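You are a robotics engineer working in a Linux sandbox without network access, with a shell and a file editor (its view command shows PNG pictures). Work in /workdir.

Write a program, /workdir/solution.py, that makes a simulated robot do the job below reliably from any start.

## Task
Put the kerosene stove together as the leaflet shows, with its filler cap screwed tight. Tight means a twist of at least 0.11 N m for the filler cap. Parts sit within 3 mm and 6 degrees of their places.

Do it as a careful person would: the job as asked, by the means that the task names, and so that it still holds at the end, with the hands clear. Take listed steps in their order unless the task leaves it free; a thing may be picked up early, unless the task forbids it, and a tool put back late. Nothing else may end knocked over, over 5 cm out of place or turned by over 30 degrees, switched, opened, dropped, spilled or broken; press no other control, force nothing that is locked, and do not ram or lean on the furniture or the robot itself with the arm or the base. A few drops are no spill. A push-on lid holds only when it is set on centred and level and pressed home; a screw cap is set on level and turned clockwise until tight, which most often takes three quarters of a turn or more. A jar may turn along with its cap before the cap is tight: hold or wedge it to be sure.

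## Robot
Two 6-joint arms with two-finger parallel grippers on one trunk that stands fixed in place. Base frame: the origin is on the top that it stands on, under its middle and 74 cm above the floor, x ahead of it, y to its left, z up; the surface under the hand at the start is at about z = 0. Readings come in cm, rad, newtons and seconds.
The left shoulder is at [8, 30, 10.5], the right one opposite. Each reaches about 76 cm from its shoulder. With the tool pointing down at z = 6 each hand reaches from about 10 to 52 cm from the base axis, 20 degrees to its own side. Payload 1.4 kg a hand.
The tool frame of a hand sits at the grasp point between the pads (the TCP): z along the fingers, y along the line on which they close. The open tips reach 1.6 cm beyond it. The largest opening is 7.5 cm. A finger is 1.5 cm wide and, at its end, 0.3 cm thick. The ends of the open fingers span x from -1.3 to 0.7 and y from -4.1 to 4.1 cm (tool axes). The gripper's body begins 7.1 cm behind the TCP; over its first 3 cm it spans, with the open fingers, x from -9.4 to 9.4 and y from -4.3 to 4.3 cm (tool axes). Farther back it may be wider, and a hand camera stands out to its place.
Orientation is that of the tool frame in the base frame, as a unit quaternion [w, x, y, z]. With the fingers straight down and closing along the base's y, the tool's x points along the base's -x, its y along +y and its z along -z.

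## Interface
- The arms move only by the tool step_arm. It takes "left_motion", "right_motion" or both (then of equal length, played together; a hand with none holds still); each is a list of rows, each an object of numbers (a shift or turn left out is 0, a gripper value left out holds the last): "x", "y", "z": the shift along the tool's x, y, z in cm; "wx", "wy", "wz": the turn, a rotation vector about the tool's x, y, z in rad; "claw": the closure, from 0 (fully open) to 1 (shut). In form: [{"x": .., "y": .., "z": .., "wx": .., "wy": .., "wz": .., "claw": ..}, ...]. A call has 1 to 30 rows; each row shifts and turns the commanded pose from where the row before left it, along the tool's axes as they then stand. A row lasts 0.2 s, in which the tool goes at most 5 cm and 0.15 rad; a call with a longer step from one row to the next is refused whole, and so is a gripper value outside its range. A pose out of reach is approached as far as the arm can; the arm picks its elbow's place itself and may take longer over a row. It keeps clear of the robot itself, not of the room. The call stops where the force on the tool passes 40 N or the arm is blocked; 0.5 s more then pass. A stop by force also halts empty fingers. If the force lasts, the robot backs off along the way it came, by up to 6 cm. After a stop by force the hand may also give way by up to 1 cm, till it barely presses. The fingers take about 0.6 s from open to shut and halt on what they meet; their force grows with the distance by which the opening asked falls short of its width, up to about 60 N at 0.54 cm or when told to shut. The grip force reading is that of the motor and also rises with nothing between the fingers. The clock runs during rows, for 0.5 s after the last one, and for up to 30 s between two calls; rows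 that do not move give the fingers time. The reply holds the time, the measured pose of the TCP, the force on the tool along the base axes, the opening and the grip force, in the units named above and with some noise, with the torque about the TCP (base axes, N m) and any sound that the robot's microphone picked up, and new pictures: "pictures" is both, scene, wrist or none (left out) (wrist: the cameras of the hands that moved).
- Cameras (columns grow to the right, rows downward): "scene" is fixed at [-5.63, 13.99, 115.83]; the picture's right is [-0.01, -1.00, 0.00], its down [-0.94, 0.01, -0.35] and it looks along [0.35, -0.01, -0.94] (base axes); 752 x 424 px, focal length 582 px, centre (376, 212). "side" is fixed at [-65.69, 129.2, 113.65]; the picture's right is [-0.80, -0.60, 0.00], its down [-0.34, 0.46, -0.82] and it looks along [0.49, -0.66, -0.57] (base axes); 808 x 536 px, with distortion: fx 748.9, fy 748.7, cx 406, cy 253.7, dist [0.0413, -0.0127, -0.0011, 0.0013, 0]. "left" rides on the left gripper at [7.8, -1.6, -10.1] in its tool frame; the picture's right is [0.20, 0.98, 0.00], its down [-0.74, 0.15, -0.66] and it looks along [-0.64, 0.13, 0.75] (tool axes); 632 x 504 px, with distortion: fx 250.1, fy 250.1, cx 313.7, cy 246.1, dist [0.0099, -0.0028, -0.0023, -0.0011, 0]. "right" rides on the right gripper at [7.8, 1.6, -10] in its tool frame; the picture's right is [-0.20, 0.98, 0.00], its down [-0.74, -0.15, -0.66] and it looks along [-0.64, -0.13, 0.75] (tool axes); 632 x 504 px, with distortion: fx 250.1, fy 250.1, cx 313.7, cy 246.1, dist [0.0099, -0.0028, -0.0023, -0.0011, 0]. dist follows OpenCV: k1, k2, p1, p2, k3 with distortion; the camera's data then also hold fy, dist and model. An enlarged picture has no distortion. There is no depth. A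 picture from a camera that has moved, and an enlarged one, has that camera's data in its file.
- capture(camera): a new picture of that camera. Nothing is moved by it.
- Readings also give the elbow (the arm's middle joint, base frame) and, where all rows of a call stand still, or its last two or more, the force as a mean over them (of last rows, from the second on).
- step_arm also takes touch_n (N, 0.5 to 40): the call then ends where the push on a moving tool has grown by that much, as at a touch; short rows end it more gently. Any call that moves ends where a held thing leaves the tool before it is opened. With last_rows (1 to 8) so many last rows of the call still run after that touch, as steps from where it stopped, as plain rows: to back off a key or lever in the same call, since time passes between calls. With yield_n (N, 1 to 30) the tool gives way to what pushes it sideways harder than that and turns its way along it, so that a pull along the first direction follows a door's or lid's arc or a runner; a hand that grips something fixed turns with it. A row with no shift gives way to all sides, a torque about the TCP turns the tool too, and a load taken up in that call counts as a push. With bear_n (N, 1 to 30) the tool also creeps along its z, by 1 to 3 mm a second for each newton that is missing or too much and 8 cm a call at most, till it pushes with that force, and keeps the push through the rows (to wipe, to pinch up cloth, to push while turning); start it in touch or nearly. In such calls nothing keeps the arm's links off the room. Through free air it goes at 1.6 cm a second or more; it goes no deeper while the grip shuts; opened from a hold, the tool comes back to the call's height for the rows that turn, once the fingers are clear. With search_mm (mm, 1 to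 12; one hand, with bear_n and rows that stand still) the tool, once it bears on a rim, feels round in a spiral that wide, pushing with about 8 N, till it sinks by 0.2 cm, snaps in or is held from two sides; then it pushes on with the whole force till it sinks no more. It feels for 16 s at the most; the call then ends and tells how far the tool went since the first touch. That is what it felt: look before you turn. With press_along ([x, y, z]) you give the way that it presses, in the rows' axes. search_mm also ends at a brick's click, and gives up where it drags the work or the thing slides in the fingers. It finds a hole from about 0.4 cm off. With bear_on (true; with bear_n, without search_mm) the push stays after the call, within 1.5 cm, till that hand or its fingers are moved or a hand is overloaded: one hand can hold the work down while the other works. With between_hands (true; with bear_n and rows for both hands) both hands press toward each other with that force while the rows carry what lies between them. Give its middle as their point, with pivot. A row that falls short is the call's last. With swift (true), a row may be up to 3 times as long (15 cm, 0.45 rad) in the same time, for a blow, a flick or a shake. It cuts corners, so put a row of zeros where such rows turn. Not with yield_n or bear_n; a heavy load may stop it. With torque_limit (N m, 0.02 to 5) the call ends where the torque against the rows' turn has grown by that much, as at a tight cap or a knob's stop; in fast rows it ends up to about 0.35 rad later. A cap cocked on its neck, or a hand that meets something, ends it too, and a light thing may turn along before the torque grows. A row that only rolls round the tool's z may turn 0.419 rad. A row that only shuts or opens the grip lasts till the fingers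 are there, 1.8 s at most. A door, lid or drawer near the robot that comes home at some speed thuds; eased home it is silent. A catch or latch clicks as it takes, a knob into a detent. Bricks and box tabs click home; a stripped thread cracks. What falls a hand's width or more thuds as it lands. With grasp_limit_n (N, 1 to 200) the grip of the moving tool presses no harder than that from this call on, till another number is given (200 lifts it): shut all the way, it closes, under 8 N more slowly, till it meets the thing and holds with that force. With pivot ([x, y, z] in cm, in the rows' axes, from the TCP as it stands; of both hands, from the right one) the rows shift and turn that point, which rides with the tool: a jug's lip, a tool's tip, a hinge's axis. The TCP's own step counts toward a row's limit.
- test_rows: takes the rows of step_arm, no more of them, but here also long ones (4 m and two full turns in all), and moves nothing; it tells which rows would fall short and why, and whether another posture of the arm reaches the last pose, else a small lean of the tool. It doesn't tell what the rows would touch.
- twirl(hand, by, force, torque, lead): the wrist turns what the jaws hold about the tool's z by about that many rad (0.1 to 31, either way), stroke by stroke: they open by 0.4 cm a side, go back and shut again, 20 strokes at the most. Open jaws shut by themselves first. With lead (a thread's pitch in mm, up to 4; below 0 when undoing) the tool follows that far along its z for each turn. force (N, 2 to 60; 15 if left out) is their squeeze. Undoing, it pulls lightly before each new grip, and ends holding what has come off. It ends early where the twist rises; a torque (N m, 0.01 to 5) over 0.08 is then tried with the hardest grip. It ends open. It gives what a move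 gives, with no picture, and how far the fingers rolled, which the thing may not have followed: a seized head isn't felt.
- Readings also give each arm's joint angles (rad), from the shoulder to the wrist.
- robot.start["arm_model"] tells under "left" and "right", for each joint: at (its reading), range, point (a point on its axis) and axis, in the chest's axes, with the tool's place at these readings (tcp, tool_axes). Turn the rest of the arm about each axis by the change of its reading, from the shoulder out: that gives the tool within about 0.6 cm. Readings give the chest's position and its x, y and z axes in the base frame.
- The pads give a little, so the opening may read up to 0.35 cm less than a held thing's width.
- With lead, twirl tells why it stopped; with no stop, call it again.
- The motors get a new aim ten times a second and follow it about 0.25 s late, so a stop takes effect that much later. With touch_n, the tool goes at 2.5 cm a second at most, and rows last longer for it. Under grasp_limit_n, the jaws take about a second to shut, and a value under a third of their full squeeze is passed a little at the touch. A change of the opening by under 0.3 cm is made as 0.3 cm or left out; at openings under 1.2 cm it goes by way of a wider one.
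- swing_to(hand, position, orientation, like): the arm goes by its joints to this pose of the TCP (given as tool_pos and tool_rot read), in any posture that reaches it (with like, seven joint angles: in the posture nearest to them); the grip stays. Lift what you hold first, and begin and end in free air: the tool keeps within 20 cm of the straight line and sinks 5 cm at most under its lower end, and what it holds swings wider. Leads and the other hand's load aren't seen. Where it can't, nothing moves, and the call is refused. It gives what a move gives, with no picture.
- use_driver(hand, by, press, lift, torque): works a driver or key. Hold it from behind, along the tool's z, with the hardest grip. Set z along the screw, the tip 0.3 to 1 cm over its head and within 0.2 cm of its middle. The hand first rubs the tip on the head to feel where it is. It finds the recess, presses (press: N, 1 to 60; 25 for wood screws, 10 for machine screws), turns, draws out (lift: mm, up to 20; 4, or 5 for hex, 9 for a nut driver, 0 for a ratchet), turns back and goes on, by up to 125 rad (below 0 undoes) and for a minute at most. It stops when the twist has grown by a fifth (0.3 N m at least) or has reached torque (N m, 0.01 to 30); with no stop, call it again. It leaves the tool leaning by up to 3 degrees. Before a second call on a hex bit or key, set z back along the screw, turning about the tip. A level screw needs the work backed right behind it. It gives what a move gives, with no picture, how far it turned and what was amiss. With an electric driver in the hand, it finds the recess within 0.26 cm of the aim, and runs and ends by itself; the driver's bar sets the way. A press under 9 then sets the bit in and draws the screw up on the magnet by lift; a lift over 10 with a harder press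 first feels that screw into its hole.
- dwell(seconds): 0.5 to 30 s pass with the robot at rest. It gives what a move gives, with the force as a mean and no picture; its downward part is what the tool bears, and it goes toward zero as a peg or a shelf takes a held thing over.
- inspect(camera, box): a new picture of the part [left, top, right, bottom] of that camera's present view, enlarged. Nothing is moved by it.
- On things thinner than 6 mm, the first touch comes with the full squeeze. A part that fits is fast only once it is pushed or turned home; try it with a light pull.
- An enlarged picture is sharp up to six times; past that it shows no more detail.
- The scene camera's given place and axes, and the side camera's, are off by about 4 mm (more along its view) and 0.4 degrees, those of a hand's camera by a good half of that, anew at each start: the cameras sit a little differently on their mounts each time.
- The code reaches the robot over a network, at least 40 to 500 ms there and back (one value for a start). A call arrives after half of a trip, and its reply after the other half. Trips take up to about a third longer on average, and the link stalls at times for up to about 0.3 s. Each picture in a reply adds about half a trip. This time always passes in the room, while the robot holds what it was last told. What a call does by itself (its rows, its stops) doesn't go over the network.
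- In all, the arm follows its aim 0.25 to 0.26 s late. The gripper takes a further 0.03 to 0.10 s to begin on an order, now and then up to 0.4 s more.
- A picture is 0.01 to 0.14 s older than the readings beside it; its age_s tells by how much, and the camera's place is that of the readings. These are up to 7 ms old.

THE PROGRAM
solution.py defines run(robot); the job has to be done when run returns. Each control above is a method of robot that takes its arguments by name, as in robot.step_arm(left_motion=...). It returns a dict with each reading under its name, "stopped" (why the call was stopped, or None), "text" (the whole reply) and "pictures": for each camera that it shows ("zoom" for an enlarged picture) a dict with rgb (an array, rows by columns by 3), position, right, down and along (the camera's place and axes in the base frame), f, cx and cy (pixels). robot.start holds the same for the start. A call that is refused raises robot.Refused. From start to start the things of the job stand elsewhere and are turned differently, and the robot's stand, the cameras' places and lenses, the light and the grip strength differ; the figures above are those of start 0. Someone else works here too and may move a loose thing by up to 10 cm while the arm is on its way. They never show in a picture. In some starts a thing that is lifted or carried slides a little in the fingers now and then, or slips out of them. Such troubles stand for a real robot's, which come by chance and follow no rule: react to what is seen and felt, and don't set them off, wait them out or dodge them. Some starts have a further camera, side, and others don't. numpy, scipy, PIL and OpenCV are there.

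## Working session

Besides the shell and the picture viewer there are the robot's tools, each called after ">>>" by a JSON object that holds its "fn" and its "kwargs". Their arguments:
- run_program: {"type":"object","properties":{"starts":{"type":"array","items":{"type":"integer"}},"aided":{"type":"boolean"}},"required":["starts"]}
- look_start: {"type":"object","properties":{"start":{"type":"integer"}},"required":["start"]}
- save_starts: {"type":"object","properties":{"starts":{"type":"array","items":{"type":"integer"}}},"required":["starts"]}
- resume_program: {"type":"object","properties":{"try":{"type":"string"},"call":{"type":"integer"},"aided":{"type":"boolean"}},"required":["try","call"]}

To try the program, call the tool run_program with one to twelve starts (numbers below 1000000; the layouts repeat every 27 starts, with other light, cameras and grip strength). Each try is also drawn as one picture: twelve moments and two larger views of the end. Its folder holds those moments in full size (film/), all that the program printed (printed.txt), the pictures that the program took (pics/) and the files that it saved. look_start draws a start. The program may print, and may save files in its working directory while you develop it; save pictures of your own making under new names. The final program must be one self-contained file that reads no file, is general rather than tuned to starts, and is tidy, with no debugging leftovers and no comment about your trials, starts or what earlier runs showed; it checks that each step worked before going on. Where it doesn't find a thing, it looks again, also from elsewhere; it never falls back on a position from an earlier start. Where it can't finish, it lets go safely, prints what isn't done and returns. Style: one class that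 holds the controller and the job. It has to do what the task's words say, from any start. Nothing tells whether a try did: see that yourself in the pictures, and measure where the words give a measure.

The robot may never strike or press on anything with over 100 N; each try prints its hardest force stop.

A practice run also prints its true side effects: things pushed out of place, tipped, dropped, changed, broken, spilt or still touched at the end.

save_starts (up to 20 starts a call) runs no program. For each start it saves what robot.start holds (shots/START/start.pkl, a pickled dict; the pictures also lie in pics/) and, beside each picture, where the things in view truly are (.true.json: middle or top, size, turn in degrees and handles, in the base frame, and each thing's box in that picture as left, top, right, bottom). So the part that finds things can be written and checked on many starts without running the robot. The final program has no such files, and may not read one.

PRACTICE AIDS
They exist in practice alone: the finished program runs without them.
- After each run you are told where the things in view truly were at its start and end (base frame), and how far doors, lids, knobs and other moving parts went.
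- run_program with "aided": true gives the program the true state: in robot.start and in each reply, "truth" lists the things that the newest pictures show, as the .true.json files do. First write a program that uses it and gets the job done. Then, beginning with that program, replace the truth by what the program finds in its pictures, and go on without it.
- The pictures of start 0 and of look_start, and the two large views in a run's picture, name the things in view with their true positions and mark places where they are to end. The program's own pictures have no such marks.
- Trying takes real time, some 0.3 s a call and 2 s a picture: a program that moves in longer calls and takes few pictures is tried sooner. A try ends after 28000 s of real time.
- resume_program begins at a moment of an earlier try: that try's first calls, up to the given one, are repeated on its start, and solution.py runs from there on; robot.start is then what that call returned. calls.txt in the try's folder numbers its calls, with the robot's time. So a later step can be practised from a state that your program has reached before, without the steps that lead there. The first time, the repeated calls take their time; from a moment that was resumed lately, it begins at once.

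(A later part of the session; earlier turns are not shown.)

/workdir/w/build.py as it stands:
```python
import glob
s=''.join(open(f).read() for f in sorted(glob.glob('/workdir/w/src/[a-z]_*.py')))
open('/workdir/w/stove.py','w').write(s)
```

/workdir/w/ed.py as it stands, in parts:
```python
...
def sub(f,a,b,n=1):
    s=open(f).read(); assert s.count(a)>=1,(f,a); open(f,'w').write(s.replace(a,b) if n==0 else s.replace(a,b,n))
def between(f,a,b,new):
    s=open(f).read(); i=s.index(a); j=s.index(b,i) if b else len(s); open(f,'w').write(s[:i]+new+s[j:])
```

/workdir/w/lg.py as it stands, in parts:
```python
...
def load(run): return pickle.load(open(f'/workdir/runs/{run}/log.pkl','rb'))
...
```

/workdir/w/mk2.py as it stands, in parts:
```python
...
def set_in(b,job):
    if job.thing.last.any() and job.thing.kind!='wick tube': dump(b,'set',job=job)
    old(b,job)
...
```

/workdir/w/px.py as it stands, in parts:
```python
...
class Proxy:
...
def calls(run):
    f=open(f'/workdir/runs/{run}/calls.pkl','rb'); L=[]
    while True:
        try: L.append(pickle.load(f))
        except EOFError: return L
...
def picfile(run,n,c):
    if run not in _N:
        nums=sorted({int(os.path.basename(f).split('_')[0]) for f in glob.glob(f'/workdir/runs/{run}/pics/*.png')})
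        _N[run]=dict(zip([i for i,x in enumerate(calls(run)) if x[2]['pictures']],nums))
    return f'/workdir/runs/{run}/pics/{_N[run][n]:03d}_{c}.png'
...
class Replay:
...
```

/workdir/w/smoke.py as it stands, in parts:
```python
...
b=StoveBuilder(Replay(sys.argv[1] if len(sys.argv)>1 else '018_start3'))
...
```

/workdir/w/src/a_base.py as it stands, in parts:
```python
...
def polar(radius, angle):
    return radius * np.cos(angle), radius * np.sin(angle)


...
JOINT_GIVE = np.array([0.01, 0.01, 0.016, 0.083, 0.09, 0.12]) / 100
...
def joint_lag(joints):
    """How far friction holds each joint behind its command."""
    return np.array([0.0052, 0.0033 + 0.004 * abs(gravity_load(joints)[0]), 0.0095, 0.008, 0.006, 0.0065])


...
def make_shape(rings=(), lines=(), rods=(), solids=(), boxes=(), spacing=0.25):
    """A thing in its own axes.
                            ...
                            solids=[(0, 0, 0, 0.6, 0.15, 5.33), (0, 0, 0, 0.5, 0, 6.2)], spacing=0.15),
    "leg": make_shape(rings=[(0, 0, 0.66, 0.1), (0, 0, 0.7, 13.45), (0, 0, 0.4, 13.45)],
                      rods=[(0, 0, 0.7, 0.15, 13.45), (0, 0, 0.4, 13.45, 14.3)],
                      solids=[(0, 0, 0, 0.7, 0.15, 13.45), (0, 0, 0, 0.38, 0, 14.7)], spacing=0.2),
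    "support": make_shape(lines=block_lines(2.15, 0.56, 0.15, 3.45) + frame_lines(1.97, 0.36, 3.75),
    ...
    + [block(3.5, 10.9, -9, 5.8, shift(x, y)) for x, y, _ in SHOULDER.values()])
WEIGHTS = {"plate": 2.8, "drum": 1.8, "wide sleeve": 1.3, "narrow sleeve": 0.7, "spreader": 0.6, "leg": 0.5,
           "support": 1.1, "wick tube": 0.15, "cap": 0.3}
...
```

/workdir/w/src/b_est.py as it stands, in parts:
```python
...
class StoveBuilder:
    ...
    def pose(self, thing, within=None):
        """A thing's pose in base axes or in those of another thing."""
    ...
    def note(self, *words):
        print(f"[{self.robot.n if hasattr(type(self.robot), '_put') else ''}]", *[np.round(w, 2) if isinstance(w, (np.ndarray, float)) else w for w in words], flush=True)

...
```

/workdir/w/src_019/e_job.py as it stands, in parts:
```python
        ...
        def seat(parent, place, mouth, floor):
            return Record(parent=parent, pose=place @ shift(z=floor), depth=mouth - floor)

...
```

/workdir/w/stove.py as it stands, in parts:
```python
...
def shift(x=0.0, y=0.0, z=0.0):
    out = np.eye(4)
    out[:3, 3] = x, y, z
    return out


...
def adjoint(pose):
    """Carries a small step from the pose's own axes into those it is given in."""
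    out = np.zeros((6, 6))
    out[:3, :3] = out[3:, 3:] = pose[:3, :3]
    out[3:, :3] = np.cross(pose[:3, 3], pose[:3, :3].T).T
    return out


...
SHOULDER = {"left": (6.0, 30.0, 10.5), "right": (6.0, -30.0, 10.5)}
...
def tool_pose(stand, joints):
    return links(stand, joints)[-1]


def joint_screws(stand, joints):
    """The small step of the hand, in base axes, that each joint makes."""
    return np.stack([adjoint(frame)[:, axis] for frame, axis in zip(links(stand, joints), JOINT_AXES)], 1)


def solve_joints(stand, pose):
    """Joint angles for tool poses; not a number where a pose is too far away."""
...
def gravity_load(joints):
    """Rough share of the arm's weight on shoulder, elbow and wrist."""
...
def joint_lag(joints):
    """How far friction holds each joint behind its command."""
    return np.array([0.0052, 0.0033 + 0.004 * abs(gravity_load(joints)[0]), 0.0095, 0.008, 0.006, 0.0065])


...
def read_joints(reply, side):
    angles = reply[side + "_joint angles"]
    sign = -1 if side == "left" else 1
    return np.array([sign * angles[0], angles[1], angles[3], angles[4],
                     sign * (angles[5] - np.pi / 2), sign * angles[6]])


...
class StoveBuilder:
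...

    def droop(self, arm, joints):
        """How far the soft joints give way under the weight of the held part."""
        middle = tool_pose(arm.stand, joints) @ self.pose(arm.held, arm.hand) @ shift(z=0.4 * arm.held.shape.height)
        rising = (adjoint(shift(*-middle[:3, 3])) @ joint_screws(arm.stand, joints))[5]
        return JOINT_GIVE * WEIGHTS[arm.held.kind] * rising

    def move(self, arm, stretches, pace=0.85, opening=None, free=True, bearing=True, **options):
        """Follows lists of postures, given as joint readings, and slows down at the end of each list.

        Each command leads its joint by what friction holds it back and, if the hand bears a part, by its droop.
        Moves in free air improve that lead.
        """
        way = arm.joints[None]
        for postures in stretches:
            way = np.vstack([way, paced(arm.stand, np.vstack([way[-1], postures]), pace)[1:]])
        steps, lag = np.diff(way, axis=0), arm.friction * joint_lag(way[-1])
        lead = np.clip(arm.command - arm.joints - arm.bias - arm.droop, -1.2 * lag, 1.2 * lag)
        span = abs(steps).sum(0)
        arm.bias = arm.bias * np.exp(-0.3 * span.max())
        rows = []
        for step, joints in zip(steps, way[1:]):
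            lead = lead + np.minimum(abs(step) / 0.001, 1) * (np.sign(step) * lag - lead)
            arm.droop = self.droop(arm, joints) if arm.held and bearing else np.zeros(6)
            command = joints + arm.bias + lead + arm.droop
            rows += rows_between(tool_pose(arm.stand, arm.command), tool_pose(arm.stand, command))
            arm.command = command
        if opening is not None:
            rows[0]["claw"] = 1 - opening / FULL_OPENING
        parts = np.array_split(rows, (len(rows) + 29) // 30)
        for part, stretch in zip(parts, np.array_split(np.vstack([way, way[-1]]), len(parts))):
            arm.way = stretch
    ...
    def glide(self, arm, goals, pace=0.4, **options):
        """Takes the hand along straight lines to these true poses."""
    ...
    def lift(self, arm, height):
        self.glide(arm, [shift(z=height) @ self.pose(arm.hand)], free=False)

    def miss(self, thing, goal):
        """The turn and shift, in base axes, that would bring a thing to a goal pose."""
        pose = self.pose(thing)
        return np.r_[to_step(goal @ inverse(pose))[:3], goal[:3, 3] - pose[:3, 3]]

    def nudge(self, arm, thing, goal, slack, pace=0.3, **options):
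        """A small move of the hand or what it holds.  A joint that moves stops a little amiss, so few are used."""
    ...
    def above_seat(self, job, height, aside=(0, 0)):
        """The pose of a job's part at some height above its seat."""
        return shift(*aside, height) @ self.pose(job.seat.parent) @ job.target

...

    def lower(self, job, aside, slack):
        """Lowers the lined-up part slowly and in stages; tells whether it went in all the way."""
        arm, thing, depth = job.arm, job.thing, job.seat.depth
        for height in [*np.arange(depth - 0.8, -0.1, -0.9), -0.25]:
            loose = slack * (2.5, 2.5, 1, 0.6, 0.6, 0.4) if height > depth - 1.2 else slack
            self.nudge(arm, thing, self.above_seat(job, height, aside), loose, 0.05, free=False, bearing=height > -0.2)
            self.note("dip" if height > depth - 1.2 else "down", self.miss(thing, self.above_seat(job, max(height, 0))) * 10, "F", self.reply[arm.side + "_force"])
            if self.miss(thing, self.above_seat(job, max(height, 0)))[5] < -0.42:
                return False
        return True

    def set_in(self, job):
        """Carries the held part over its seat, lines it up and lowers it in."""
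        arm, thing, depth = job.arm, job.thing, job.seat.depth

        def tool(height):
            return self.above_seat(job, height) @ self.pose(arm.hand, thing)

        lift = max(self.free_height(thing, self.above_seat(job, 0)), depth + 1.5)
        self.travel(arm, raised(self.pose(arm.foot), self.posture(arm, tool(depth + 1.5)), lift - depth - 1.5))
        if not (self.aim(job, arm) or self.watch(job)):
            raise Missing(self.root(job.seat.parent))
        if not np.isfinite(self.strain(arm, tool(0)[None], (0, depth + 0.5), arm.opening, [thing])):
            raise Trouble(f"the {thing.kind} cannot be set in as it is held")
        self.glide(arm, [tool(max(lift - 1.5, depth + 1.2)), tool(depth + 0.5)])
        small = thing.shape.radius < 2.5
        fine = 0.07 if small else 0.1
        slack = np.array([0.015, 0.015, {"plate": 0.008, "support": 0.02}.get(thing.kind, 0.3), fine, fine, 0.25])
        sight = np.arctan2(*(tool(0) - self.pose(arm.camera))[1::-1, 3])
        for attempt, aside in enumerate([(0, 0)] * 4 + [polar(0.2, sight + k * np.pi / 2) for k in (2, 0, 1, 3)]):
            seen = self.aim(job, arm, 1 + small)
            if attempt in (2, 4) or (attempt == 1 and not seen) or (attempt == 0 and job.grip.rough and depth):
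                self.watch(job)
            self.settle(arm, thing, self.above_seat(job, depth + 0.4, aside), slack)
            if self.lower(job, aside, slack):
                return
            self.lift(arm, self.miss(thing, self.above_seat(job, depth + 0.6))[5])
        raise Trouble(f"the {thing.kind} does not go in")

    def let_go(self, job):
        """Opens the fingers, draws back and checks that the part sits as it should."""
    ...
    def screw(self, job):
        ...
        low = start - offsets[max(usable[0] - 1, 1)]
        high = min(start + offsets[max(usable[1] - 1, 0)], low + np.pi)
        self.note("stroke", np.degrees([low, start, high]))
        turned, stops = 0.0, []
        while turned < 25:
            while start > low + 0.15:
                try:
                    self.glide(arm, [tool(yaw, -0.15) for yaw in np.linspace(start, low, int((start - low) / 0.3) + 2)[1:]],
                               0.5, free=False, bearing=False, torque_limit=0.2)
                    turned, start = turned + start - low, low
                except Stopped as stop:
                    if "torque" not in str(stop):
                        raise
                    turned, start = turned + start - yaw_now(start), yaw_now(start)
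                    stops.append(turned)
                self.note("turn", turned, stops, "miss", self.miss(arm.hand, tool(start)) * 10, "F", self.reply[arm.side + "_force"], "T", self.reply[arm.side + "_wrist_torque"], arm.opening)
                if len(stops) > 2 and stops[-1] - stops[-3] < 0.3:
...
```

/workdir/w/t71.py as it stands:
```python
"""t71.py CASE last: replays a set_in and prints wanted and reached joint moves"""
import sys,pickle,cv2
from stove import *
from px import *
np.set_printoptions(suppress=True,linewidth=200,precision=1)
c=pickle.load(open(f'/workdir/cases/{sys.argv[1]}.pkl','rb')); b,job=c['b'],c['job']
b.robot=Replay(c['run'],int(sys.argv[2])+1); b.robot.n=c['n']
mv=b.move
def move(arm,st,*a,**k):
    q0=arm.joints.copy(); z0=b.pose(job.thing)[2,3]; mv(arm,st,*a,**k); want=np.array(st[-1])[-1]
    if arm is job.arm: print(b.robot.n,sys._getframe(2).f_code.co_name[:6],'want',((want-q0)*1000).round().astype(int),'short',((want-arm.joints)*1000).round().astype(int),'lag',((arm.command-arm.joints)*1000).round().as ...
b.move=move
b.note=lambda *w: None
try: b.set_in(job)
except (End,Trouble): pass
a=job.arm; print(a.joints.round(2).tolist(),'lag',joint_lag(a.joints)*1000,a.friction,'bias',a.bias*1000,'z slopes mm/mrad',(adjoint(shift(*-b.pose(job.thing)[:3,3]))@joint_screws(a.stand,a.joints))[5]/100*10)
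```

```bash
cd /workdir/w; grep -n "^JOINT_\|^ENCODER" src/a_base.py; for c in "start0_478 530" "start7_372 410" "start17_123 160" "start2_511 545"; do set -- $c; echo $1; python3 t71.py set_020_$1 $2 | sed 's/  */ /g' | grep -v "settle\|lift" | cut -c1-210; done
```

```text
106:JOINT_AXES = (2, 1, 1, 1, 0, 2)
107:JOINT_LOW = np.array([-2.58, -1.536, 0.4, -1.536, -1.45, -2.059])
108:JOINT_HIGH = np.array([2.58, 2.059, 3.0, 1.536, 1.45, 2.059])
109:JOINT_GIVE = np.array([0.01, 0.01, 0.016, 0.083, 0.09, 0.12]) / 100
110:JOINT_SCATTER = np.array([0.002, 0.002, 0.002, 0.0015, 0.0012, 0.0015])
111:JOINT_PLAY = 0.003
112:ENCODER_STEP = np.radians(0.1)
start0_478
480 set_in want [ -460 529 -414 -1667 -800 -1892] short [ 1 9 -17 0 0 4] lag [ 7 27 -12 -19 5 -1] h 12.8 [1.6, 0.6, 1.6]
482 set_in want [ -8 37 -53 48 -29 -20] short [ -1 1 -18 4 2 3] lag [ -5 24 -22 -15 -7 -1] h -1.5 [-4.3, -1.7, 0.1]
496 lower want [ 0 22 0 -16 0 0] short [ 0 1 2 17 0 2] lag [ 0 21 2 -19 0 3] h -3.4 [0.9, 0.5, 2.3]
502 lower want [ 0 24 0 -6 0 9] short [ 0 3 2 15 4 -3] lag [ 1 22 -1 -16 14 10] h -3.0 [-2.7, -2.5, 2.4]
514 lower want [ 0 24 0 4 0 0] short [2 3 4 4 4 2] lag [ 1 23 -3 -1 2 3] h -3.8 [-3.2, -0.7, 1.6]
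517 lower want [ 0 22 0 -9 -12 -15] short [ 0 -2 11 11 2 -1] lag [ 0 17 -4 -19 0 0] h -3.0 [-4.1, -1.9, 0.8]
528 lower want [ 0 26 0 -7 0 4] short [ 0 0 -3 17 -2 -2] lag [ -1 19 7 -15 8 9] h -6.3 [-1.6, -1.7, 2.3]
529 lower want [ 0 18 19 -42 -6 -7] short [ 0 -2 2 5 1 2] lag [ -1 16 12 -27 -2 1] h -16.4 [0.0, -0.1, 1.1]
530 lower want [ 0 17 11 -25 0 0] short [-2 1 0 8 0 2] lag [ -2 20 10 -23 -1 3] h -23.3 [3.9, 3.0, 1.2]
[0.61, 0.72, 1.7, -0.83, -0.89, -0.05] lag [ 5.2 17.2 9.5 8. 6. 6.5] [1.2 1. 1.3 1.6 1.1 0.8] bias [ 0.4 3.8 1. -11.2 3.8 5.3] z slopes mm/mrad [ 0. -5.5 -3.8 -1.7 -0. 0.2]
start7_372
373 set_in want [-1291 26 133 -1756 -2 -255] short [ 1 1 -8 -1 1 5] lag [ -3 9 -3 -17 8 8] h 11.3 [-1.0, 1.5, 1.1]
375 set_in want [ -4 53 0 -86 -11 5] short [ 0 2 1 -13 -1 -1] lag [ -4 11 2 -30 -7 6] h 3.6 [1.0, -0.2, 0.6]
384 lower want [ 0 24 0 0 0 0] short [ 2 5 -2 7 10 0] lag [-2 15 -3 9 3 -7] h -4.5 [-0.8, 2.6, 2.0]
385 lower want [ 0 26 17 -33 9 0] short [ 0 10 1 26 6 0] lag [-2 20 3 4 13 -7] h -4.4 [-0.8, 0.2, 2.8]
390 lower want [ 0 24 0 -8 0 -2] short [ 2 9 0 8 2 -1] lag [ 4 13 -11 -9 8 -7] h -1.8 [-0.7, 0.8, 2.2]
398 lower want [ 0 29 0 0 0 4] short [-2 8 -2 4 -2 -3] lag [ 0 12 -1 -7 1 3] h -3.8 [-0.8, 0.5, 1.2]
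407 lower want [ 0 30 0 -4 8 0] short [ 0 7 0 5 7 -5] lag [ 2 14 -1 -12 6 2] h -3.0 [-1.1, -0.5, 1.4]
[-1.03, 0.14, 2.27, -0.79, -0.02, -0.05] lag [ 5.2 11.4 9.5 8. 6. 6.5] [0.5 1. 1. 0.9 1.1 0.8] bias [-1.1 -3. -2.8 0.8 -6.5 1.2] z slopes mm/mrad [ 0. -4.9 -4.5 -2.4 0. -0.1]
start17_123
124 set_in want [ 449 -405 -9 -969 240 -1109] short [ 9 4 3 -9 20 -4] lag [ 21 9 11 -30 26 -3] h 15.7 [-2.1, -0.7, 2.4]
126 set_in want [ 9 -4 42 -35 26 0] short [ 5 -3 -7 3 16 6] lag [ 11 -4 3 -24 15 4] h 1.8 [1.3, -0.5, 2.8]
133 lower want [ 0 46 0 -5 0 0] short [ -9 14 -2 13 -19 0] lag [ 3 22 -2 -13 2 2] h -2.2 [-1.6, 2.3, 2.2]
139 lower want [ 0 45 0 -3 0 0] short [-5 11 -4 13 -5 2] lag [ 2 18 -2 -14 -4 7] h -3.7 [-3.7, 2.7, 0.5]
151 lower want [ 0 42 0 -5 0 -6] short [ -7 13 -2 5 -14 -6] lag [ -1 19 -3 -16 0 -7] h -4.0 [-1.7, 0.6, 1.1]
152 lower want [ 0 -34 74 -57 9 14] short [-3 17 13 6 -8 -3] lag [ 3 14 16 -16 5 7] h -3.9 [-1.4, -0.3, 4.7]
[-0.79, -0.75, 2.37, 0.27, 0.04, 0.07] lag [5.2 4. 9.5 8. 6. 6.5] [1.1 1.4 1.1 1.1 0.8 1. ] bias [12.2 3.8 -3.4 -6.2 6.7 2.5] z slopes mm/mrad [ 0. -2.9 -4.7 -2.2 0. 0. ]
start2_511
513 set_in want [-2246 -144 399 127 -863 1786] short [ 3 -22 -5 24 -3 5] lag [-1 1 7 -4 -5 -3] h 9.4 [0.0, -1.5, 1.5]
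515 set_in want [ -9 -8 54 -14 -9 -36] short [-1 -8 3 11 -2 -1] lag [ -3 6 12 -8 -21 -6] h 3.8 [1.2, 0.8, 1.9]
526 lower want [ 0 28 36 -50 0 0] short [ 2 -3 -4 6 0 7] lag [ 4 3 7 3 1 -3] h -9.2 [0.1, 0.2, 1.0]
527 lower want [ 0 15 20 -26 2 -13] short [-2 -2 0 -3 1 8] lag [ 3 3 11 -7 1 -1] h -16.6 [-0.2, -0.2, 1.6]
528 lower want [ 0 24 20 -31 3 -11] short [ 0 10 6 -17 31 -5] lag [ 3 16 17 -21 31 -13] h -17.1 [-0.3, -0.1, 5.0]
537 lower want [ 0 28 28 -35 7 -17] short [ 0 13 9 -9 17 8] lag [ 2 16 20 -31 31 -1] h -0.9 [-1.2, -0.1, 4.9]
[-0.96, -0.24, 2.33, 1.32, -1.29, 1.25] lag [5.2 6.1 9.5 8. 6. 6.5] [0.8 1. 1.2 1.5 1.9 0.6] bias [ 0.5 -2.3 1. -11.3 10.1 -4.4] z slopes mm/mrad [ 0. -1.4 -2. 0.4 -1.7 0.1]
```

```bash
cd /workdir/w; python3 - <<'E'
import cv2,numpy as np
from px import *
ims=[]
for n,(x,y) in ((360,(330,60)),(363,(275,255)),(377,(275,255)),(390,(365,300))):
    im=cv2.imread(picfile('020_start13',n,'zoom')); x0,y0=max(x-70,0),max(y-70,0); c=im[y0:y0+140,x0:x0+140].astype(float); c=255*(c/255)**0.6
    ims.append(cv2.resize(c.astype(np.uint8),(476,476),interpolation=cv2.INTER_CUBIC))
cv2.imwrite('/tmp/m.png',np.hstack(ims))
E
grep -n "SOCKET_TOP =\|SOCKET_TOP,.*=" src/a_base.py; cat resume_stub.py; cat exp.py | head -30; sed -n '/^def outline/,/^def distance_to/p' src/a_base.py
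```

```text
323:TANK_TOP, BURNER_FLOOR, BURNER_TOP, NECK_TOP, SOCKET_TOP = 6.07, 8.58, 8.7, 10.4, 9.14
import sys,time,traceback,pickle,copy; sys.path.insert(0,'/workdir/w')
from stove import *
from px import Proxy
import exp
np.set_printoptions(suppress=True,linewidth=200)
def run(robot):
    so=sys.stdout; sys.stdout=open('log.txt','w')
    import shutil; shutil.copy('/workdir/w/stove.py','stove_used.py')
    d=pickle.load(open(exp.STATE,'rb')); b=d['b']; b.robot=Proxy(robot); b.robot.start=d['start']
    try: exp.go(b,d['job'])
    except Exception: traceback.print_exc(file=sys.stdout); so.write('EXCEPTION\n')
    finally: print('cpu',time.process_time()); sys.stdout.flush(); sys.stdout=so
from stove import *
import pickle,time
STATE='/tmp/rs_014_start2_91.pkl'
def keep(b,job,view,name):
    r=b.robot; b.robot=None; pickle.dump(dict(b=b,job=job,view=view,n=r.n),open(name,'wb')); b.robot=r
def go(b,job):
    b.random=np.random.default_rng(0)
    arm=job.arm; other=b.other(arm)
    p=apply(b.pose(job.seat.parent)@job.target,(0,0,job.seat.depth+0.5))
    keep(b,job,b.hand_view(arm,apply(b.pose(job.thing),(0,0,5.6)),6),'own_top.pkl'); keep(b,job,b.hand_view(arm,p,6),'own_tip.pkl')
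    eyes=[b.pose(arm.camera)[:3,3]]
    for k in range(3):
        t=time.process_time(); q=b.viewpoint(other,p,eyes,[job.thing]); print('cpu',time.process_time()-t,q)
        b.travel(other,q); v=b.hand_view(other); b.see_stove(v); eyes.append(b.pose(other.camera)[:3,3]); print(eyes[-1]-p,eyes[0]-p)
        keep(b,job,v,f'whole{k}.pkl')
        keep(b,job,b.hand_view(other,p+(0,0,2.5),6),f'other{k}.pkl')
def outline(shape, eye):
    """Points and directions of a shape's edges for an eye given in the shape's axes."""
    points, tangents = [shape.points], [shape.tangents]
    for x, y, radius, z0, z1 in shape.rods:
        toward = eye[:2] - (x, y)
        for side in (-1, 1) if length(toward) > radius else ():
            dx, dy = polar(radius, np.arctan2(toward[1], toward[0]) + side * np.arccos(radius / length(toward)))
            on_line, along = sample_line((x + dx, y + dy, z0), (x + dx, y + dy, z1), 2 * shape.spacing)
            points.append(on_line)
            tangents.append(along)
    return np.vstack(points), np.vstack(tangents)


def hidden_by(shape, points, eye, skin=0.03):
    """Which points the shape's matter hides from the eye (all in the shape's axes)."""
    rays = eye - points
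    hidden = np.zeros(len(points), bool)
    if len(shape.solids):
        x, y, inner, outer, z0, z1 = shape.solids.T
        rise = np.where(abs(rays[:, 2:]) < 1e-6, 1e-6, rays[:, 2:])
        ends = (z0 + skin - points[:, 2:]) / rise, (z1 - skin - points[:, 2:]) / rise
        near, far = np.maximum(np.minimum(*ends), 0), np.minimum(np.maximum(*ends), 1)
        dx, dy = points[:, :1] - x, points[:, 1:2] - y
        a = rays[:, :1] ** 2 + rays[:, 1:2] ** 2 + 1e-9
        b = dx * rays[:, :1] + dy * rays[:, 1:2]
        least, first, last = (a * u * u + 2 * b * u + dx * dx + dy * dy for u in (np.clip(-b / a, near, far), near, far))
        hidden |= ((near < far) & (least < (outer - skin) ** 2) & (np.maximum(first, last) > (inner + skin) ** 2)).any(1)
    for pose, half in shape.boxes:
        start, ray = apply(inverse(pose), points), rays @ pose[:3, :3]
        ray = np.where(abs(ray) < 1e-6, 1e-6, ray)
        ends = (skin - half - start) / ray, (half - skin - start) / ray
        hidden |= np.maximum(np.minimum(*ends).max(1), 0) < np.minimum(np.maximum(*ends).min(1), 1)
    return hidden


def distance_to(shape, points):
```

View /tmp/m.png

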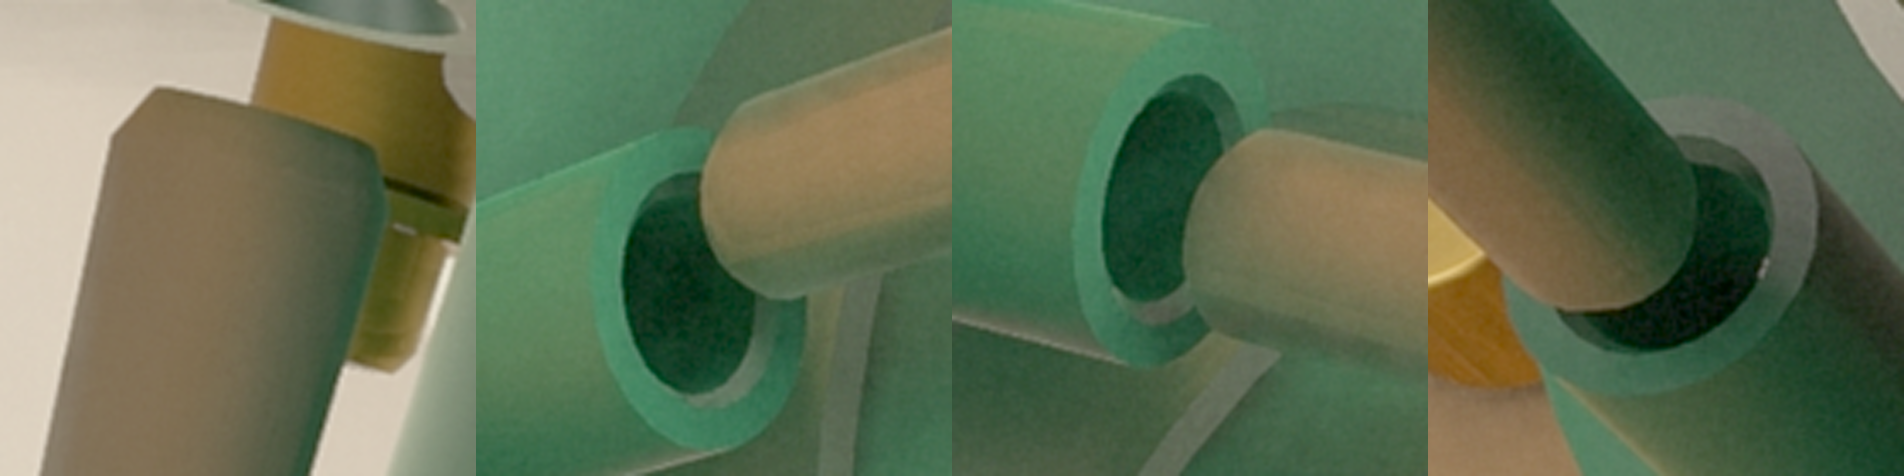

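```bash
cd /workdir/w; cat > t72.py <<'E'
import glob,os
from stove import *
from px import *
np.set_printoptions(suppress=True,linewidth=200,precision=2)
D=[]
for d in sorted(glob.glob('/workdir/runs/0[12][079]_start*')):
    run=os.path.basename(d)
    if run<'017': continue
    L=calls(run); cmd={}; prev={s:read_joints(L[0][2],s) for s in SHOULDER}
    for name,k,r in L[1:]:
        if name not in('swing_to','step_arm'): continue
        if name=='swing_to':
            P=np.eye(4); P[:3,:3]=Rotation.from_quat(np.roll(k['orientation'],-1)).as_matrix(); P[:3,3]=k['position']; cmd[k['hand']]=P
        elif r['stopped'] or 'out of reach' in r['text']: cmd={}
        else:
            for s in SHOULDER:
                rows=k.get(s+'_motion')
                if rows and s in cmd:
                    Ps=[cmd[s]]
                    for row in rows:
                        T=np.eye(4); T[:3,:3]=Rotation.from_rotvec([row.get(a,0) for a in('wx','wy','wz')]).as_matrix(); T[:3,3]=[row.get(a,0) for a in 'xyz']; Ps.append(Ps[-1]@T)
                    cmd[s]=Ps[-1]; st=shift(*SHOULDER[s]); q=solve_joints(st,np.array(Ps)); now=read_joints(r,s)
                    if len(rows)>3 and r[s+'_finger_force']<20 and np.isfinite(q[-4:]).all():
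                        com=tool_pose(st,now)@shift(-3,0,-13); tq=(adjoint(shift(*-com[:3,3]))@joint_screws(st,now))[5]
                        D.append((q[-1]-now,q[-1]-q[-4],tq,np.r_[0,gravity_load(now),0,0],now))
        prev={s:read_joints(r,s) for s in SHOULDER}
lag,step,tq,gl,q=map(np.array,zip(*D)); print(len(lag))
for j in range(6):
    ok=abs(step[:,j])>0.025; s=np.sign(step[ok,j]); t=(gl[ok,j] if j in(1,2) else tq[ok,j]/30); y=lag[ok,j]*1000
    X=np.c_[s,s*abs(t),t,np.ones_like(t)]; w=np.ones(len(y))
    for _ in range(8): c=np.linalg.lstsq(X*w[:,None],y*w,rcond=None)[0]; w=1/np.sqrt(1+((y-X@c)/5)**2)
    old=y-s*np.array([joint_lag(x)[j] for x in q[ok]])*1000
    print(j+1,ok.sum(),'fric, fric*|t|, t, const',c,'res',np.median(abs(y-X@c))*1.5,'old',np.median(abs(old))*1.5,'t range',np.percentile(t,[2,50,98]))
E
python3 t72.py
```

```text
3208
1 2010 fric, fric*|t|, t, const [5.15 0.   0.   0.04] res 4.210055480153074 old 4.226066482005269 t range [0. 0. 0.]
2 1825 fric, fric*|t|, t, const [ 4.81  2.99 -0.58  0.4 ] res 5.533994140448646 old 5.551003836617552 t range [-0.33  1.83  3.72]
3 2417 fric, fric*|t|, t, const [ 3.5   5.14 -2.73  1.67] res 7.388605499394055 old 7.87866109394421 t range [1.12 1.4  1.6 ]
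4 2115 fric, fric*|t|, t, const [ 7.31 10.56 -0.21 -0.02] res 6.072689932111197 old 6.387931803125644 t range [-0.32 -0.15  0.1 ]
5 1290 fric, fric*|t|, t, const [ 6.99 22.55 22.08  0.09] res 3.7035319431732967 old 4.576491526959902 t range [-0.09  0.    0.09]
6 1547 fric, fric*|t|, t, const [ 6.46 -7.16  6.38  0.09] res 4.470093225575923 old 4.408323174568482 t range [-0.03 -0.    0.03]
```

```bash
cd /workdir/w; cp -r src src_020; cat ed.py; python3 - <<'E'
from ed import *
sub(A,'''    return np.array([0.0052, 0.0033 + 0.004 * abs(gravity_load(joints)[0]), 0.0095, 0.008, 0.006, 0.0065])''',
'''    shoulder, _, wrist = abs(gravity_load(joints))
    return np.array([0.0052, 0.0033 + 0.004 * shoulder, 0.0095, 0.007 + 0.01 * wrist, 0.006, 0.0065])''')
sub(A,'''    "leg": make_shape(rings=[(0, 0, 0.66, 0.1), (0, 0, 0.7, 13.45), (0, 0, 0.4, 13.45)],
                      rods=[(0, 0, 0.7, 0.15, 13.45), (0, 0, 0.4, 13.45, 14.3)],
                      solids=[(0, 0, 0, 0.7, 0.15, 13.45), (0, 0, 0, 0.38, 0, 14.7)], spacing=0.2),''',
'''    "leg": make_shape(rings=[(0, 0, 0.63, 0.06), (0, 0, 0.7, 13.45), (0, 0, 0.4, 13.45)],
                      rods=[(0, 0, 0.7, 0.15, 13.45), (0, 0, 0.4, 13.45, 14.3)],
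                      solids=[(0, 0, 0, 0.67, 0.11, 13.45), (0, 0, 0, 0.38, 0, 14.7)], spacing=0.2),''') if 0 else None
sub(A,'"leg": 0.5,','"leg": 0.6,')
sub(C,'''    def droop(self, arm, joints):
        """How far the soft joints give way under the weight of the held part."""''','''    def droop(self, arm, joints, push):
        """How far the soft joints give way under the weight of the held part, less the force with which it pushes down."""''')
sub(C,'return JOINT_GIVE * WEIGHTS[arm.held.kind] * rising','return JOINT_GIVE * (WEIGHTS[arm.held.kind] - push) * rising')
sub(C,'free=True, bearing=True, **options):','free=True, push=0.0, **options):')
sub(C,"if the hand bears a part, by its droop.","if the hand holds a part, by its droop.")
sub(C,'self.droop(arm, joints) if arm.held and bearing else','self.droop(arm, joints, push) if arm.held else')
sub(E,'0.5, free=False, bearing=False, torque_limit=0.2)','0.5, free=False, push=WEIGHTS["cap"], torque_limit=0.2)')
between(E,'    def lower(self, job, aside, slack):','    def set_in(self, job):','''    def height(self, job):
        """How far a job's part is above its seat."""
        return -self.miss(job.thing, self.above_seat(job, 0))[5]

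    def wriggle(self, job, aside):
        """Pushes a part that has caught on a rim gently down and moves it round in a small circle."""
        middle = shift(*self.miss(job.thing, self.above_seat(job, 0, aside))[3:5]) @ self.pose(job.arm.hand)
        circle = [shift(*polar(0.25, angle)) @ middle for angle in np.arange(9) * np.pi / 4]
        self.glide(job.arm, [middle, *circle, middle], 0.03, free=False, push=2.5)

    def lower(self, job, aside, slack):
        """Lowers the lined-up part slowly and in stages; tells whether it went in all the way."""
        arm, thing, depth = job.arm, job.thing, job.seat.depth

        def sinks_to(height):
            loose = slack * (2.5, 2.5, 1, 0.6, 0.6, 0.4) if height > depth - 1.2 else slack
            self.nudge(arm, thing, self.above_seat(job, height, aside), loose, 0.05, free=False, push=WEIGHTS[thing.kind] * (height < -0.2))
            self.note("dip" if height > depth - 1.2 else "down", self.miss(thing, self.above_seat(job, max(height, 0))) * 10, "F", self.reply[arm.side + "_force"])
            return self.height(job) < max(height, 0) + 0.42

        for stage in [*np.arange(depth - 0.8, -0.1, -0.9), -0.25]:
            if not sinks_to(stage):
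                if thing.shape.radius > 2.5 or not depth:
                    return False
                self.wriggle(job, aside)
                self.note("WRIGGLE", self.miss(thing, self.above_seat(job, max(stage, 0))) * 10, "F", self.reply[arm.side + "_force"])
                if not sinks_to(stage):
                    return False
        return True

''')
E
grep -n "bearing" src/*.py; sed -n '/^def paced/,/^def make_shape/p' src/a_base.py; grep -n -A1 "^WEIGHTS" src/a_base.py
```

```text
A,B,C,D,E=[f'/workdir/w/src/{n}.py' for n in('a_base','b_est','c_motion','d_plan','e_job')]
def sub(f,a,b,n=1):
    s=open(f).read(); assert s.count(a)>=1,(f,a); open(f,'w').write(s.replace(a,b) if n==0 else s.replace(a,b,n))
def between(f,a,b,new):
    s=open(f).read(); i=s.index(a); j=s.index(b,i) if b else len(s); open(f,'w').write(s[:i]+new+s[j:])
def paced(stand, postures, pace):
    """Postures for successive rows along a way, starting and ending gently; pace 1 is the top speed."""
    dense = densely(postures, 0.03)
    poses = tool_pose(stand, dense)
    steps = to_step(inverse(poses[:-1]) @ poses[1:])
    effort = np.maximum(length(steps[:, :3]) / ROW_TURN, length(steps[:, 3:]) / ROW_SHIFT) / pace
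    effort = np.cumsum(np.r_[0, np.maximum(effort, abs(np.diff(dense, axis=0)).max(1) / 0.3) + 1e-9])
    count = int(effort[-1] + 1 + min(effort[-1], 2))
    speeds = np.minimum(np.minimum(np.arange(1, count + 1) / 2, np.arange(count, 0, -1) / 3), 1)
    reached = np.cumsum(np.r_[0, speeds]) / speeds.sum() * effort[-1]
    return np.stack([np.interp(reached, effort, joint) for joint in dense.T], 1)


def rows_between(start, end):
    """Rows of step_arm that take the commanded pose from one place to another."""
    step = to_step(inverse(start) @ end)
    count = int(max(length(step[:3]) / ROW_TURN, length(step[3:]) / ROW_SHIFT)) + 1
    poses = np.array([to_pose(step * k / count) for k in range(count + 1)])
    return [dict(zip(("wx", "wy", "wz", "x", "y", "z"), row.tolist())) for row in to_step(inverse(poses[:-1]) @ poses[1:])]


# ---------------------------------------------------------------- shapes

def make_shape(rings=(), lines=(), rods=(), solids=(), boxes=(), spacing=0.25):
384:WEIGHTS = {"plate": 2.8, "drum": 1.8, "wide sleeve": 1.3, "narrow sleeve": 0.7, "spreader": 0.6, "leg": 0.6,
385-           "support": 1.1, "wick tube": 0.15, "cap": 0.3}
```

```bash
cd /workdir/w; python3 - <<'E'
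from ed import *
between(E,'        for stage in [*np.arange(depth - 0.8, -0.1, -0.9), -0.25]:','    def set_in(self, job):','''        for stage in [*np.arange(depth - 0.8, -0.1, -0.9), -0.25]:
            if (stage > -0.2 and self.height(job) < stage) or sinks_to(stage):
                continue
            if thing.shape.radius > 2.5 or not depth:
                return False
            self.wriggle(job, aside)
            self.note("WRIGGLE", self.miss(thing, self.above_seat(job, max(stage, 0))) * 10, "F", self.reply[arm.side + "_force"])
            if not sinks_to(np.clip(self.height(job), -0.25, stage)):
                return False
        return True

''')
E
python3 build.py; python3 smoke.py | tail -2
cat > resume_stub.py <<'E'
import sys,time,traceback,pickle,copy,os; sys.path.insert(0,'/workdir/w')
from stove import *
from px import Proxy,Replay
import exp
np.set_printoptions(suppress=True,linewidth=200)
def run(robot):
    so=sys.stdout; sys.stdout=open('log.txt','w')
    import shutil; shutil.copy('/workdir/w/stove.py','stove_used.py')
    d=pickle.load(open(exp.state(robot),'rb')); b=d['b']; b.robot=Proxy(robot); b.robot.start=Replay(d['run']).start
    try: exp.go(b,d)
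    except Exception: traceback.print_exc(file=sys.stdout); so.write('EXCEPTION\n')
    finally: print('cpu',time.process_time()); sys.stdout.flush(); sys.stdout=so
E
cat > exp.py <<'E'
from stove import *
import pickle,time,glob
def state(robot):
    return min(glob.glob('/workdir/cases/set_020_*'),key=lambda f:np.abs(np.array([pickle.load(open(f,'rb'))['b'].reply[k] for k in('left_joint angles','right_joint angles')])-[robot.start[k] for k in('left_joint angles','right_joint angles')]).sum())
def go(b,d):
    job=d['job']
    for k in range(3):
        b.set_in(job); print('IN',k,b.reply['t'])
        if k<2: b.lift(job.arm,job.seat.depth+1.5)
    b.let_go(job)
E
cp resume_stub.py ../solution.py; sed -n '354,358p' ../runs/020_start13/calls.txt | cut -c1-100
```

```text
WATCH [ -3.601 -22.091  13.275]
ok True
354 619.3 s step_arm
355 620.3 s step_arm
356 621.9 s step_arm
357 629.7 s step_arm
358 629.8 s capture
```

>>> {"fn": "resume_program", "kwargs": {"try": "020_start17", "call": 123, "aided": true}}

```text
start 17: the program ran to its end; ended at 395 s after 55 calls; force stops 0; side effects: none; picture: runs/021_start17/film.png
truly, at the start (base frame, cm): stove tank middle [32.5, 16.5, 5.2], turned -89.0 degrees; wick tube middle [15.3, -8.6, 4.0], turned -84.0 degrees; wick tube middle [15.7, -12.2, 4.0], turned -84.0 degrees; wick tube middle [16.1, -15.8, 4.0], turned -84.0 degrees; wick tube middle [16.5, -19.4, 4.0], turned -84.0 degrees; wick tube middle [19.7, -8.2, 4.0], turned -84.0 degrees; wick tube middle [20.1, -11.8, 4.0], turned -84.0 degrees; wick tube middle [20.5, -15.3, 4.0], turned -84.0 degrees; wick tube middle [20.8, -18.9, 4.0], turned -84.0 degrees; draught drum middle [45.8, -13.2, 3.9], turned 68.0 degrees; wide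 burner sleeve middle [43.4, -38.3, 4.9], turned 80.0 degrees; narrow burner sleeve middle [28.6, -6.9, 5.7], turned -83.0 degrees; flame spreader middle [24.3, -35.5, 1.5], turned -170.0 degrees; stove leg middle [20.0, 44.4, 8.3], turned -86.0 degrees; stove leg middle [20.2, 40.4, 8.3], turned -86.0 degrees; stove leg middle [20.5, 36.4, 8.3], turned -86.0 degrees
truly, at the end (base frame, cm): stove tank middle [32.5, 16.5, 5.2], turned -89.0 degrees; wick tube middle [15.3, -8.6, 4.0], turned -84.0 degrees; wick tube middle [15.7, -12.2, 4.0], turned -84.0 degrees; wick tube middle [16.1, -15.8, 4.0], turned -84.0 degrees; wick tube middle [16.5, -19.4, 4.0], turned -84.0 degrees; wick tube middle [19.7, -8.2, 4.0], turned -84.0 degrees; wick tube middle [20.1, -11.8, 4.0], turned -84.0 degrees; wick tube middle [20.5, -15.3, 4.0], turned -84.0 degrees; wick tube middle [20.8, -18.9, 4.0], turned -84.0 degrees; draught drum middle [45.9, -13.2, 3.9], turned 68.0 degrees; wide burner sleeve middle [43.4, -38.3, 4.9], turned 80.0 degrees; narrow burner sleeve middle [32.6, 16.5, 14.5], turned -125.0 degrees; flame spreader middle [24.3, -35.5, 1.5], turned -170.0 degrees; stove leg middle [19.9, 44.4, 8.3], turned -86.0 degrees; stove leg middle [20.2, 40.4, 8.3], turned -86.0 degrees; stove leg middle [27.7, 7.8, 13.7], turned -178.0 degrees
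```

```bash
cd /workdir/w; grep -v "see \| miss " ../runs/021_start17/log.txt | sed 's/  */ /g' | cut -c1-120
```

```text
[5] WATCH [ 2.07 -22.28 13.91]
[12] dip [-0.2 -0.18 -0.09 -0.63 0.73 -4.31] F [-2.4, 3.6, 1.1]
[13] WRIGGLE [-0.27 -0.27 -0.11 0.29 0.12 2.48] F [4.2, -1.9, 1.5]
[14] dip [-0.27 -0.21 -0.09 -0.49 -0.26 -1.18] F [1.3, 0.9, -3.3]
[15] down [-0.1 -0.06 -0.13 -0.94 -0.61 -0.62] F [1.9, -0.4, 1.4]
[16] down [-0.06 -0.03 -0.1 -0.73 -0.67 -0.2 ] F [0.5, -1.6, 1.0]
[17] down [-0.06 -0.04 -0.07 -0.26 -0.14 0.72] F [0.5, -0.2, 3.3]
IN 0 309.2
[24] WATCH [ 0.28 -20.24 13.52]
[30] dip [-0.19 -0.14 -0.04 -1.64 0.68 -5.19] F [-3.0, 2.7, 1.2]
[31] WRIGGLE [-0.33 -0.35 -0.02 1.73 -1.38 4.63] F [3.0, -1.5, 0.7]
[32] down [-0.16 -0.08 -0.06 -0.5 -2.32 -0.71] F [1.6, -2.3, 3.0]
[33] down [-0.13 -0.05 0.06 0.37 -1.3 -0.62] F [-0.2, -0.7, 2.0]
[34] down [-0.12 -0.09 0.09 0.89 -1.42 0.93] F [-0.6, -0.5, 1.8]
[35] down [-0.11 -0.08 0.06 0.55 -1.52 1.33] F [0.0, -2.5, 4.0]
IN 1 351.3
[41] WATCH [ 0.68 -19.34 15.96]
[47] dip [-0.22 -0.19 -0.05 0.04 0.38 -4.4 ] F [-2.4, 4.0, 1.9]
[48] WRIGGLE [-0.34 -0.36 -0.08 2.29 -1.15 3.93] F [4.0, -1.8, 1.4]
[49] dip [-0.45 -0.32 -0.06 1.09 -1.61 1.44] F [0.1, 0.5, -0.2]
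[50] down [-0.17 -0.08 -0.15 0.1 -2.21 -1.79] F [-0.1, -0.3, 1.7]
[51] down [-0.13 -0.1 -0.17 0.58 -1.61 -1.14] F [-0.1, -2.2, 2.5]
[52] down [-0.09 -0.07 -0.19 0.56 -1.94 0.21] F [-0.9, -0.2, 4.4]
IN 2 390.7
[55] seated [ 0.19 0.04 0. -0.27 -0.07 -0.19] felt -0.21 True
cpu 11.805249888
```

>>> {"fn": "resume_program", "kwargs": {"try": "020_start2", "call": 511, "aided": true}}

```text
start 2: the program ran to its end; ended at 1254 s after 107 calls; force stops 0; side effects: stove leg1 is still touched; picture: runs/022_start2/film.png
truly, at the start (base frame, cm): stove tank middle [36.0, -24.4, 5.2], turned -95.0 degrees; wick tube middle [26.5, -47.2, 4.0], turned -94.0 degrees; wick tube middle [26.2, -50.8, 4.0], turned -94.0 degrees; wick tube middle [26.0, -54.4, 4.0], turned -94.0 degrees; wick tube middle [25.8, -57.9, 4.0], turned -94.0 degrees; wick tube middle [30.8, -47.4, 4.0], turned -94.0 degrees; wick tube middle [30.6, -51.0, 4.0], turned -94.0 degrees; wick tube middle [30.4, -54.6, 4.0], turned -94.0 degrees; wick tube middle [30.2, -58.2, 4.0], turned -94.0 degrees; draught drum middle [50.2, -49.1, 3.9], turned 173.0 degrees; wide burner sleeve middle [20.8, -70.9, 4.9], turned 159.0 degrees; narrow burner sleeve middle [34.7, -75.7, 5.7], turned -46.0 degrees; flame spreader middle [9.5, -48.0, 1.5], turned -44.0 degrees; stove leg middle [21.7, 5.4, 8.3], turned -87.0 degrees; stove leg middle [21.9, 1.4, 8.3], turned -87.0 degrees; stove leg middle [22.1, -2.6, 8.3], turned -87.0 degrees
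truly, at the end (base frame, cm): stove tank middle [36.0, -24.4, 5.2], turned -95.0 degrees; wick tube middle [26.4, -47.2, 4.0], turned -94.0 degrees; wick tube middle [40.2, -23.1, 9.4], turned 56.0 degrees; wick tube middle [25.9, -54.3, 4.0], turned -94.0 degrees; wick tube middle [25.7, -57.9, 4.0], turned -93.0 degrees; wick tube middle [30.8, -47.5, 4.0], turned -94.0 degrees; wick tube middle [30.5, -51.2, 4.0], turned -96.0 degrees; wick tube middle [37.4, -28.5, 9.4], turned 170.0 degrees; wick tube middle [30.1, -58.1, 4.0], turned -98.0 degrees; draught drum middle [36.1, -24.4, 12.7], turned -163.0 degrees; wide burner sleeve middle [36.1, -24.4, 13.7], turned -116.0 degrees; narrow burner sleeve middle [36.1, -24.3, 14.5], turned 26.0 degrees; flame spreader middle [36.2, -24.3, 20.8], turned 86.0 degrees; stove leg middle [46.0, -25.2, 13.7], turned -10.0 degrees; stove leg middle [30.5, -33.0, 15.6], turned -71.0 degrees; stove leg middle [31.8, -15.3, 13.7], turned 68.0 degrees
EXCEPTION
```

>>> {"fn": "resume_program", "kwargs": {"try": "020_start7", "call": 372, "aided": true}}

```text
start 7: the program ran to its end; ended at 691 s after 56 calls; force stops 0; side effects: none; picture: runs/023_start7/film.png
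truly, at the start (base frame, cm): stove tank middle [36.4, -22.8, 5.2], turned -89.0 degrees; wick tube middle [21.4, -52.9, 4.0], turned -88.0 degrees; wick tube middle [21.5, -56.5, 4.0], turned -88.0 degrees; wick tube middle [21.6, -60.1, 4.0], turned -88.0 degrees; wick tube middle [21.7, -63.7, 4.0], turned -88.0 degrees; wick tube middle [25.8, -52.8, 4.0], turned -88.0 degrees; wick tube middle [25.9, -56.4, 4.0], turned -88.0 degrees; wick tube middle [26.0, -60.0, 4.0], turned -88.0 degrees; wick tube middle [26.1, -63.6, 4.0], turned -88.0 degrees; draught drum middle [40.4, -54.1, 3.9], turned 17.0 degrees; wide burner sleeve middle [41.7, -73.9, 4.9], turned -79.0 degrees; narrow burner sleeve middle [16.4, -30.4, 5.7], turned 40.0 degrees; flame spreader middle [4.5, -47.7, 1.5], turned -95.0 degrees; stove leg middle [20.6, 6.5, 8.3], turned -99.0 degrees; stove leg middle [19.9, 2.5, 8.3], turned -99.0 degrees; stove leg middle [19.3, -1.4, 8.3], turned -99.0 degrees
truly, at the end (base frame, cm): stove tank middle [36.4, -22.8, 5.2], turned -89.0 degrees; wick tube middle [34.6, -18.8, 9.4], turned 119.0 degrees; wick tube middle [21.6, -56.4, 4.0], turned -89.0 degrees; wick tube middle [21.6, -60.1, 4.0], turned -90.0 degrees; wick tube middle [22.7, -59.0, 5.8], turned -92.0 degrees; wick tube middle [25.9, -52.7, 4.0], turned -89.0 degrees; wick tube middle [26.0, -56.3, 4.0], turned -89.0 degrees; wick tube middle [26.0, -59.9, 4.0], turned -89.0 degrees; wick tube middle [26.1, -63.5, 4.0], turned -89.0 degrees; draught drum middle [36.4, -22.9, 12.7], turned 52.0 degrees; wide burner sleeve middle [36.4, -22.7, 13.7], turned -16.0 degrees; narrow burner sleeve middle [36.4, -22.8, 14.5], turned 27.0 degrees; flame spreader middle [36.4, -22.8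, 20.8], turned -17.0 degrees; stove leg middle [20.6, 6.4, 8.3], turned -99.0 degrees; stove leg middle [31.1, -14.3, 13.7], turned 165.0 degrees; stove leg middle [31.6, -31.6, 13.7], turned 75.0 degrees
```

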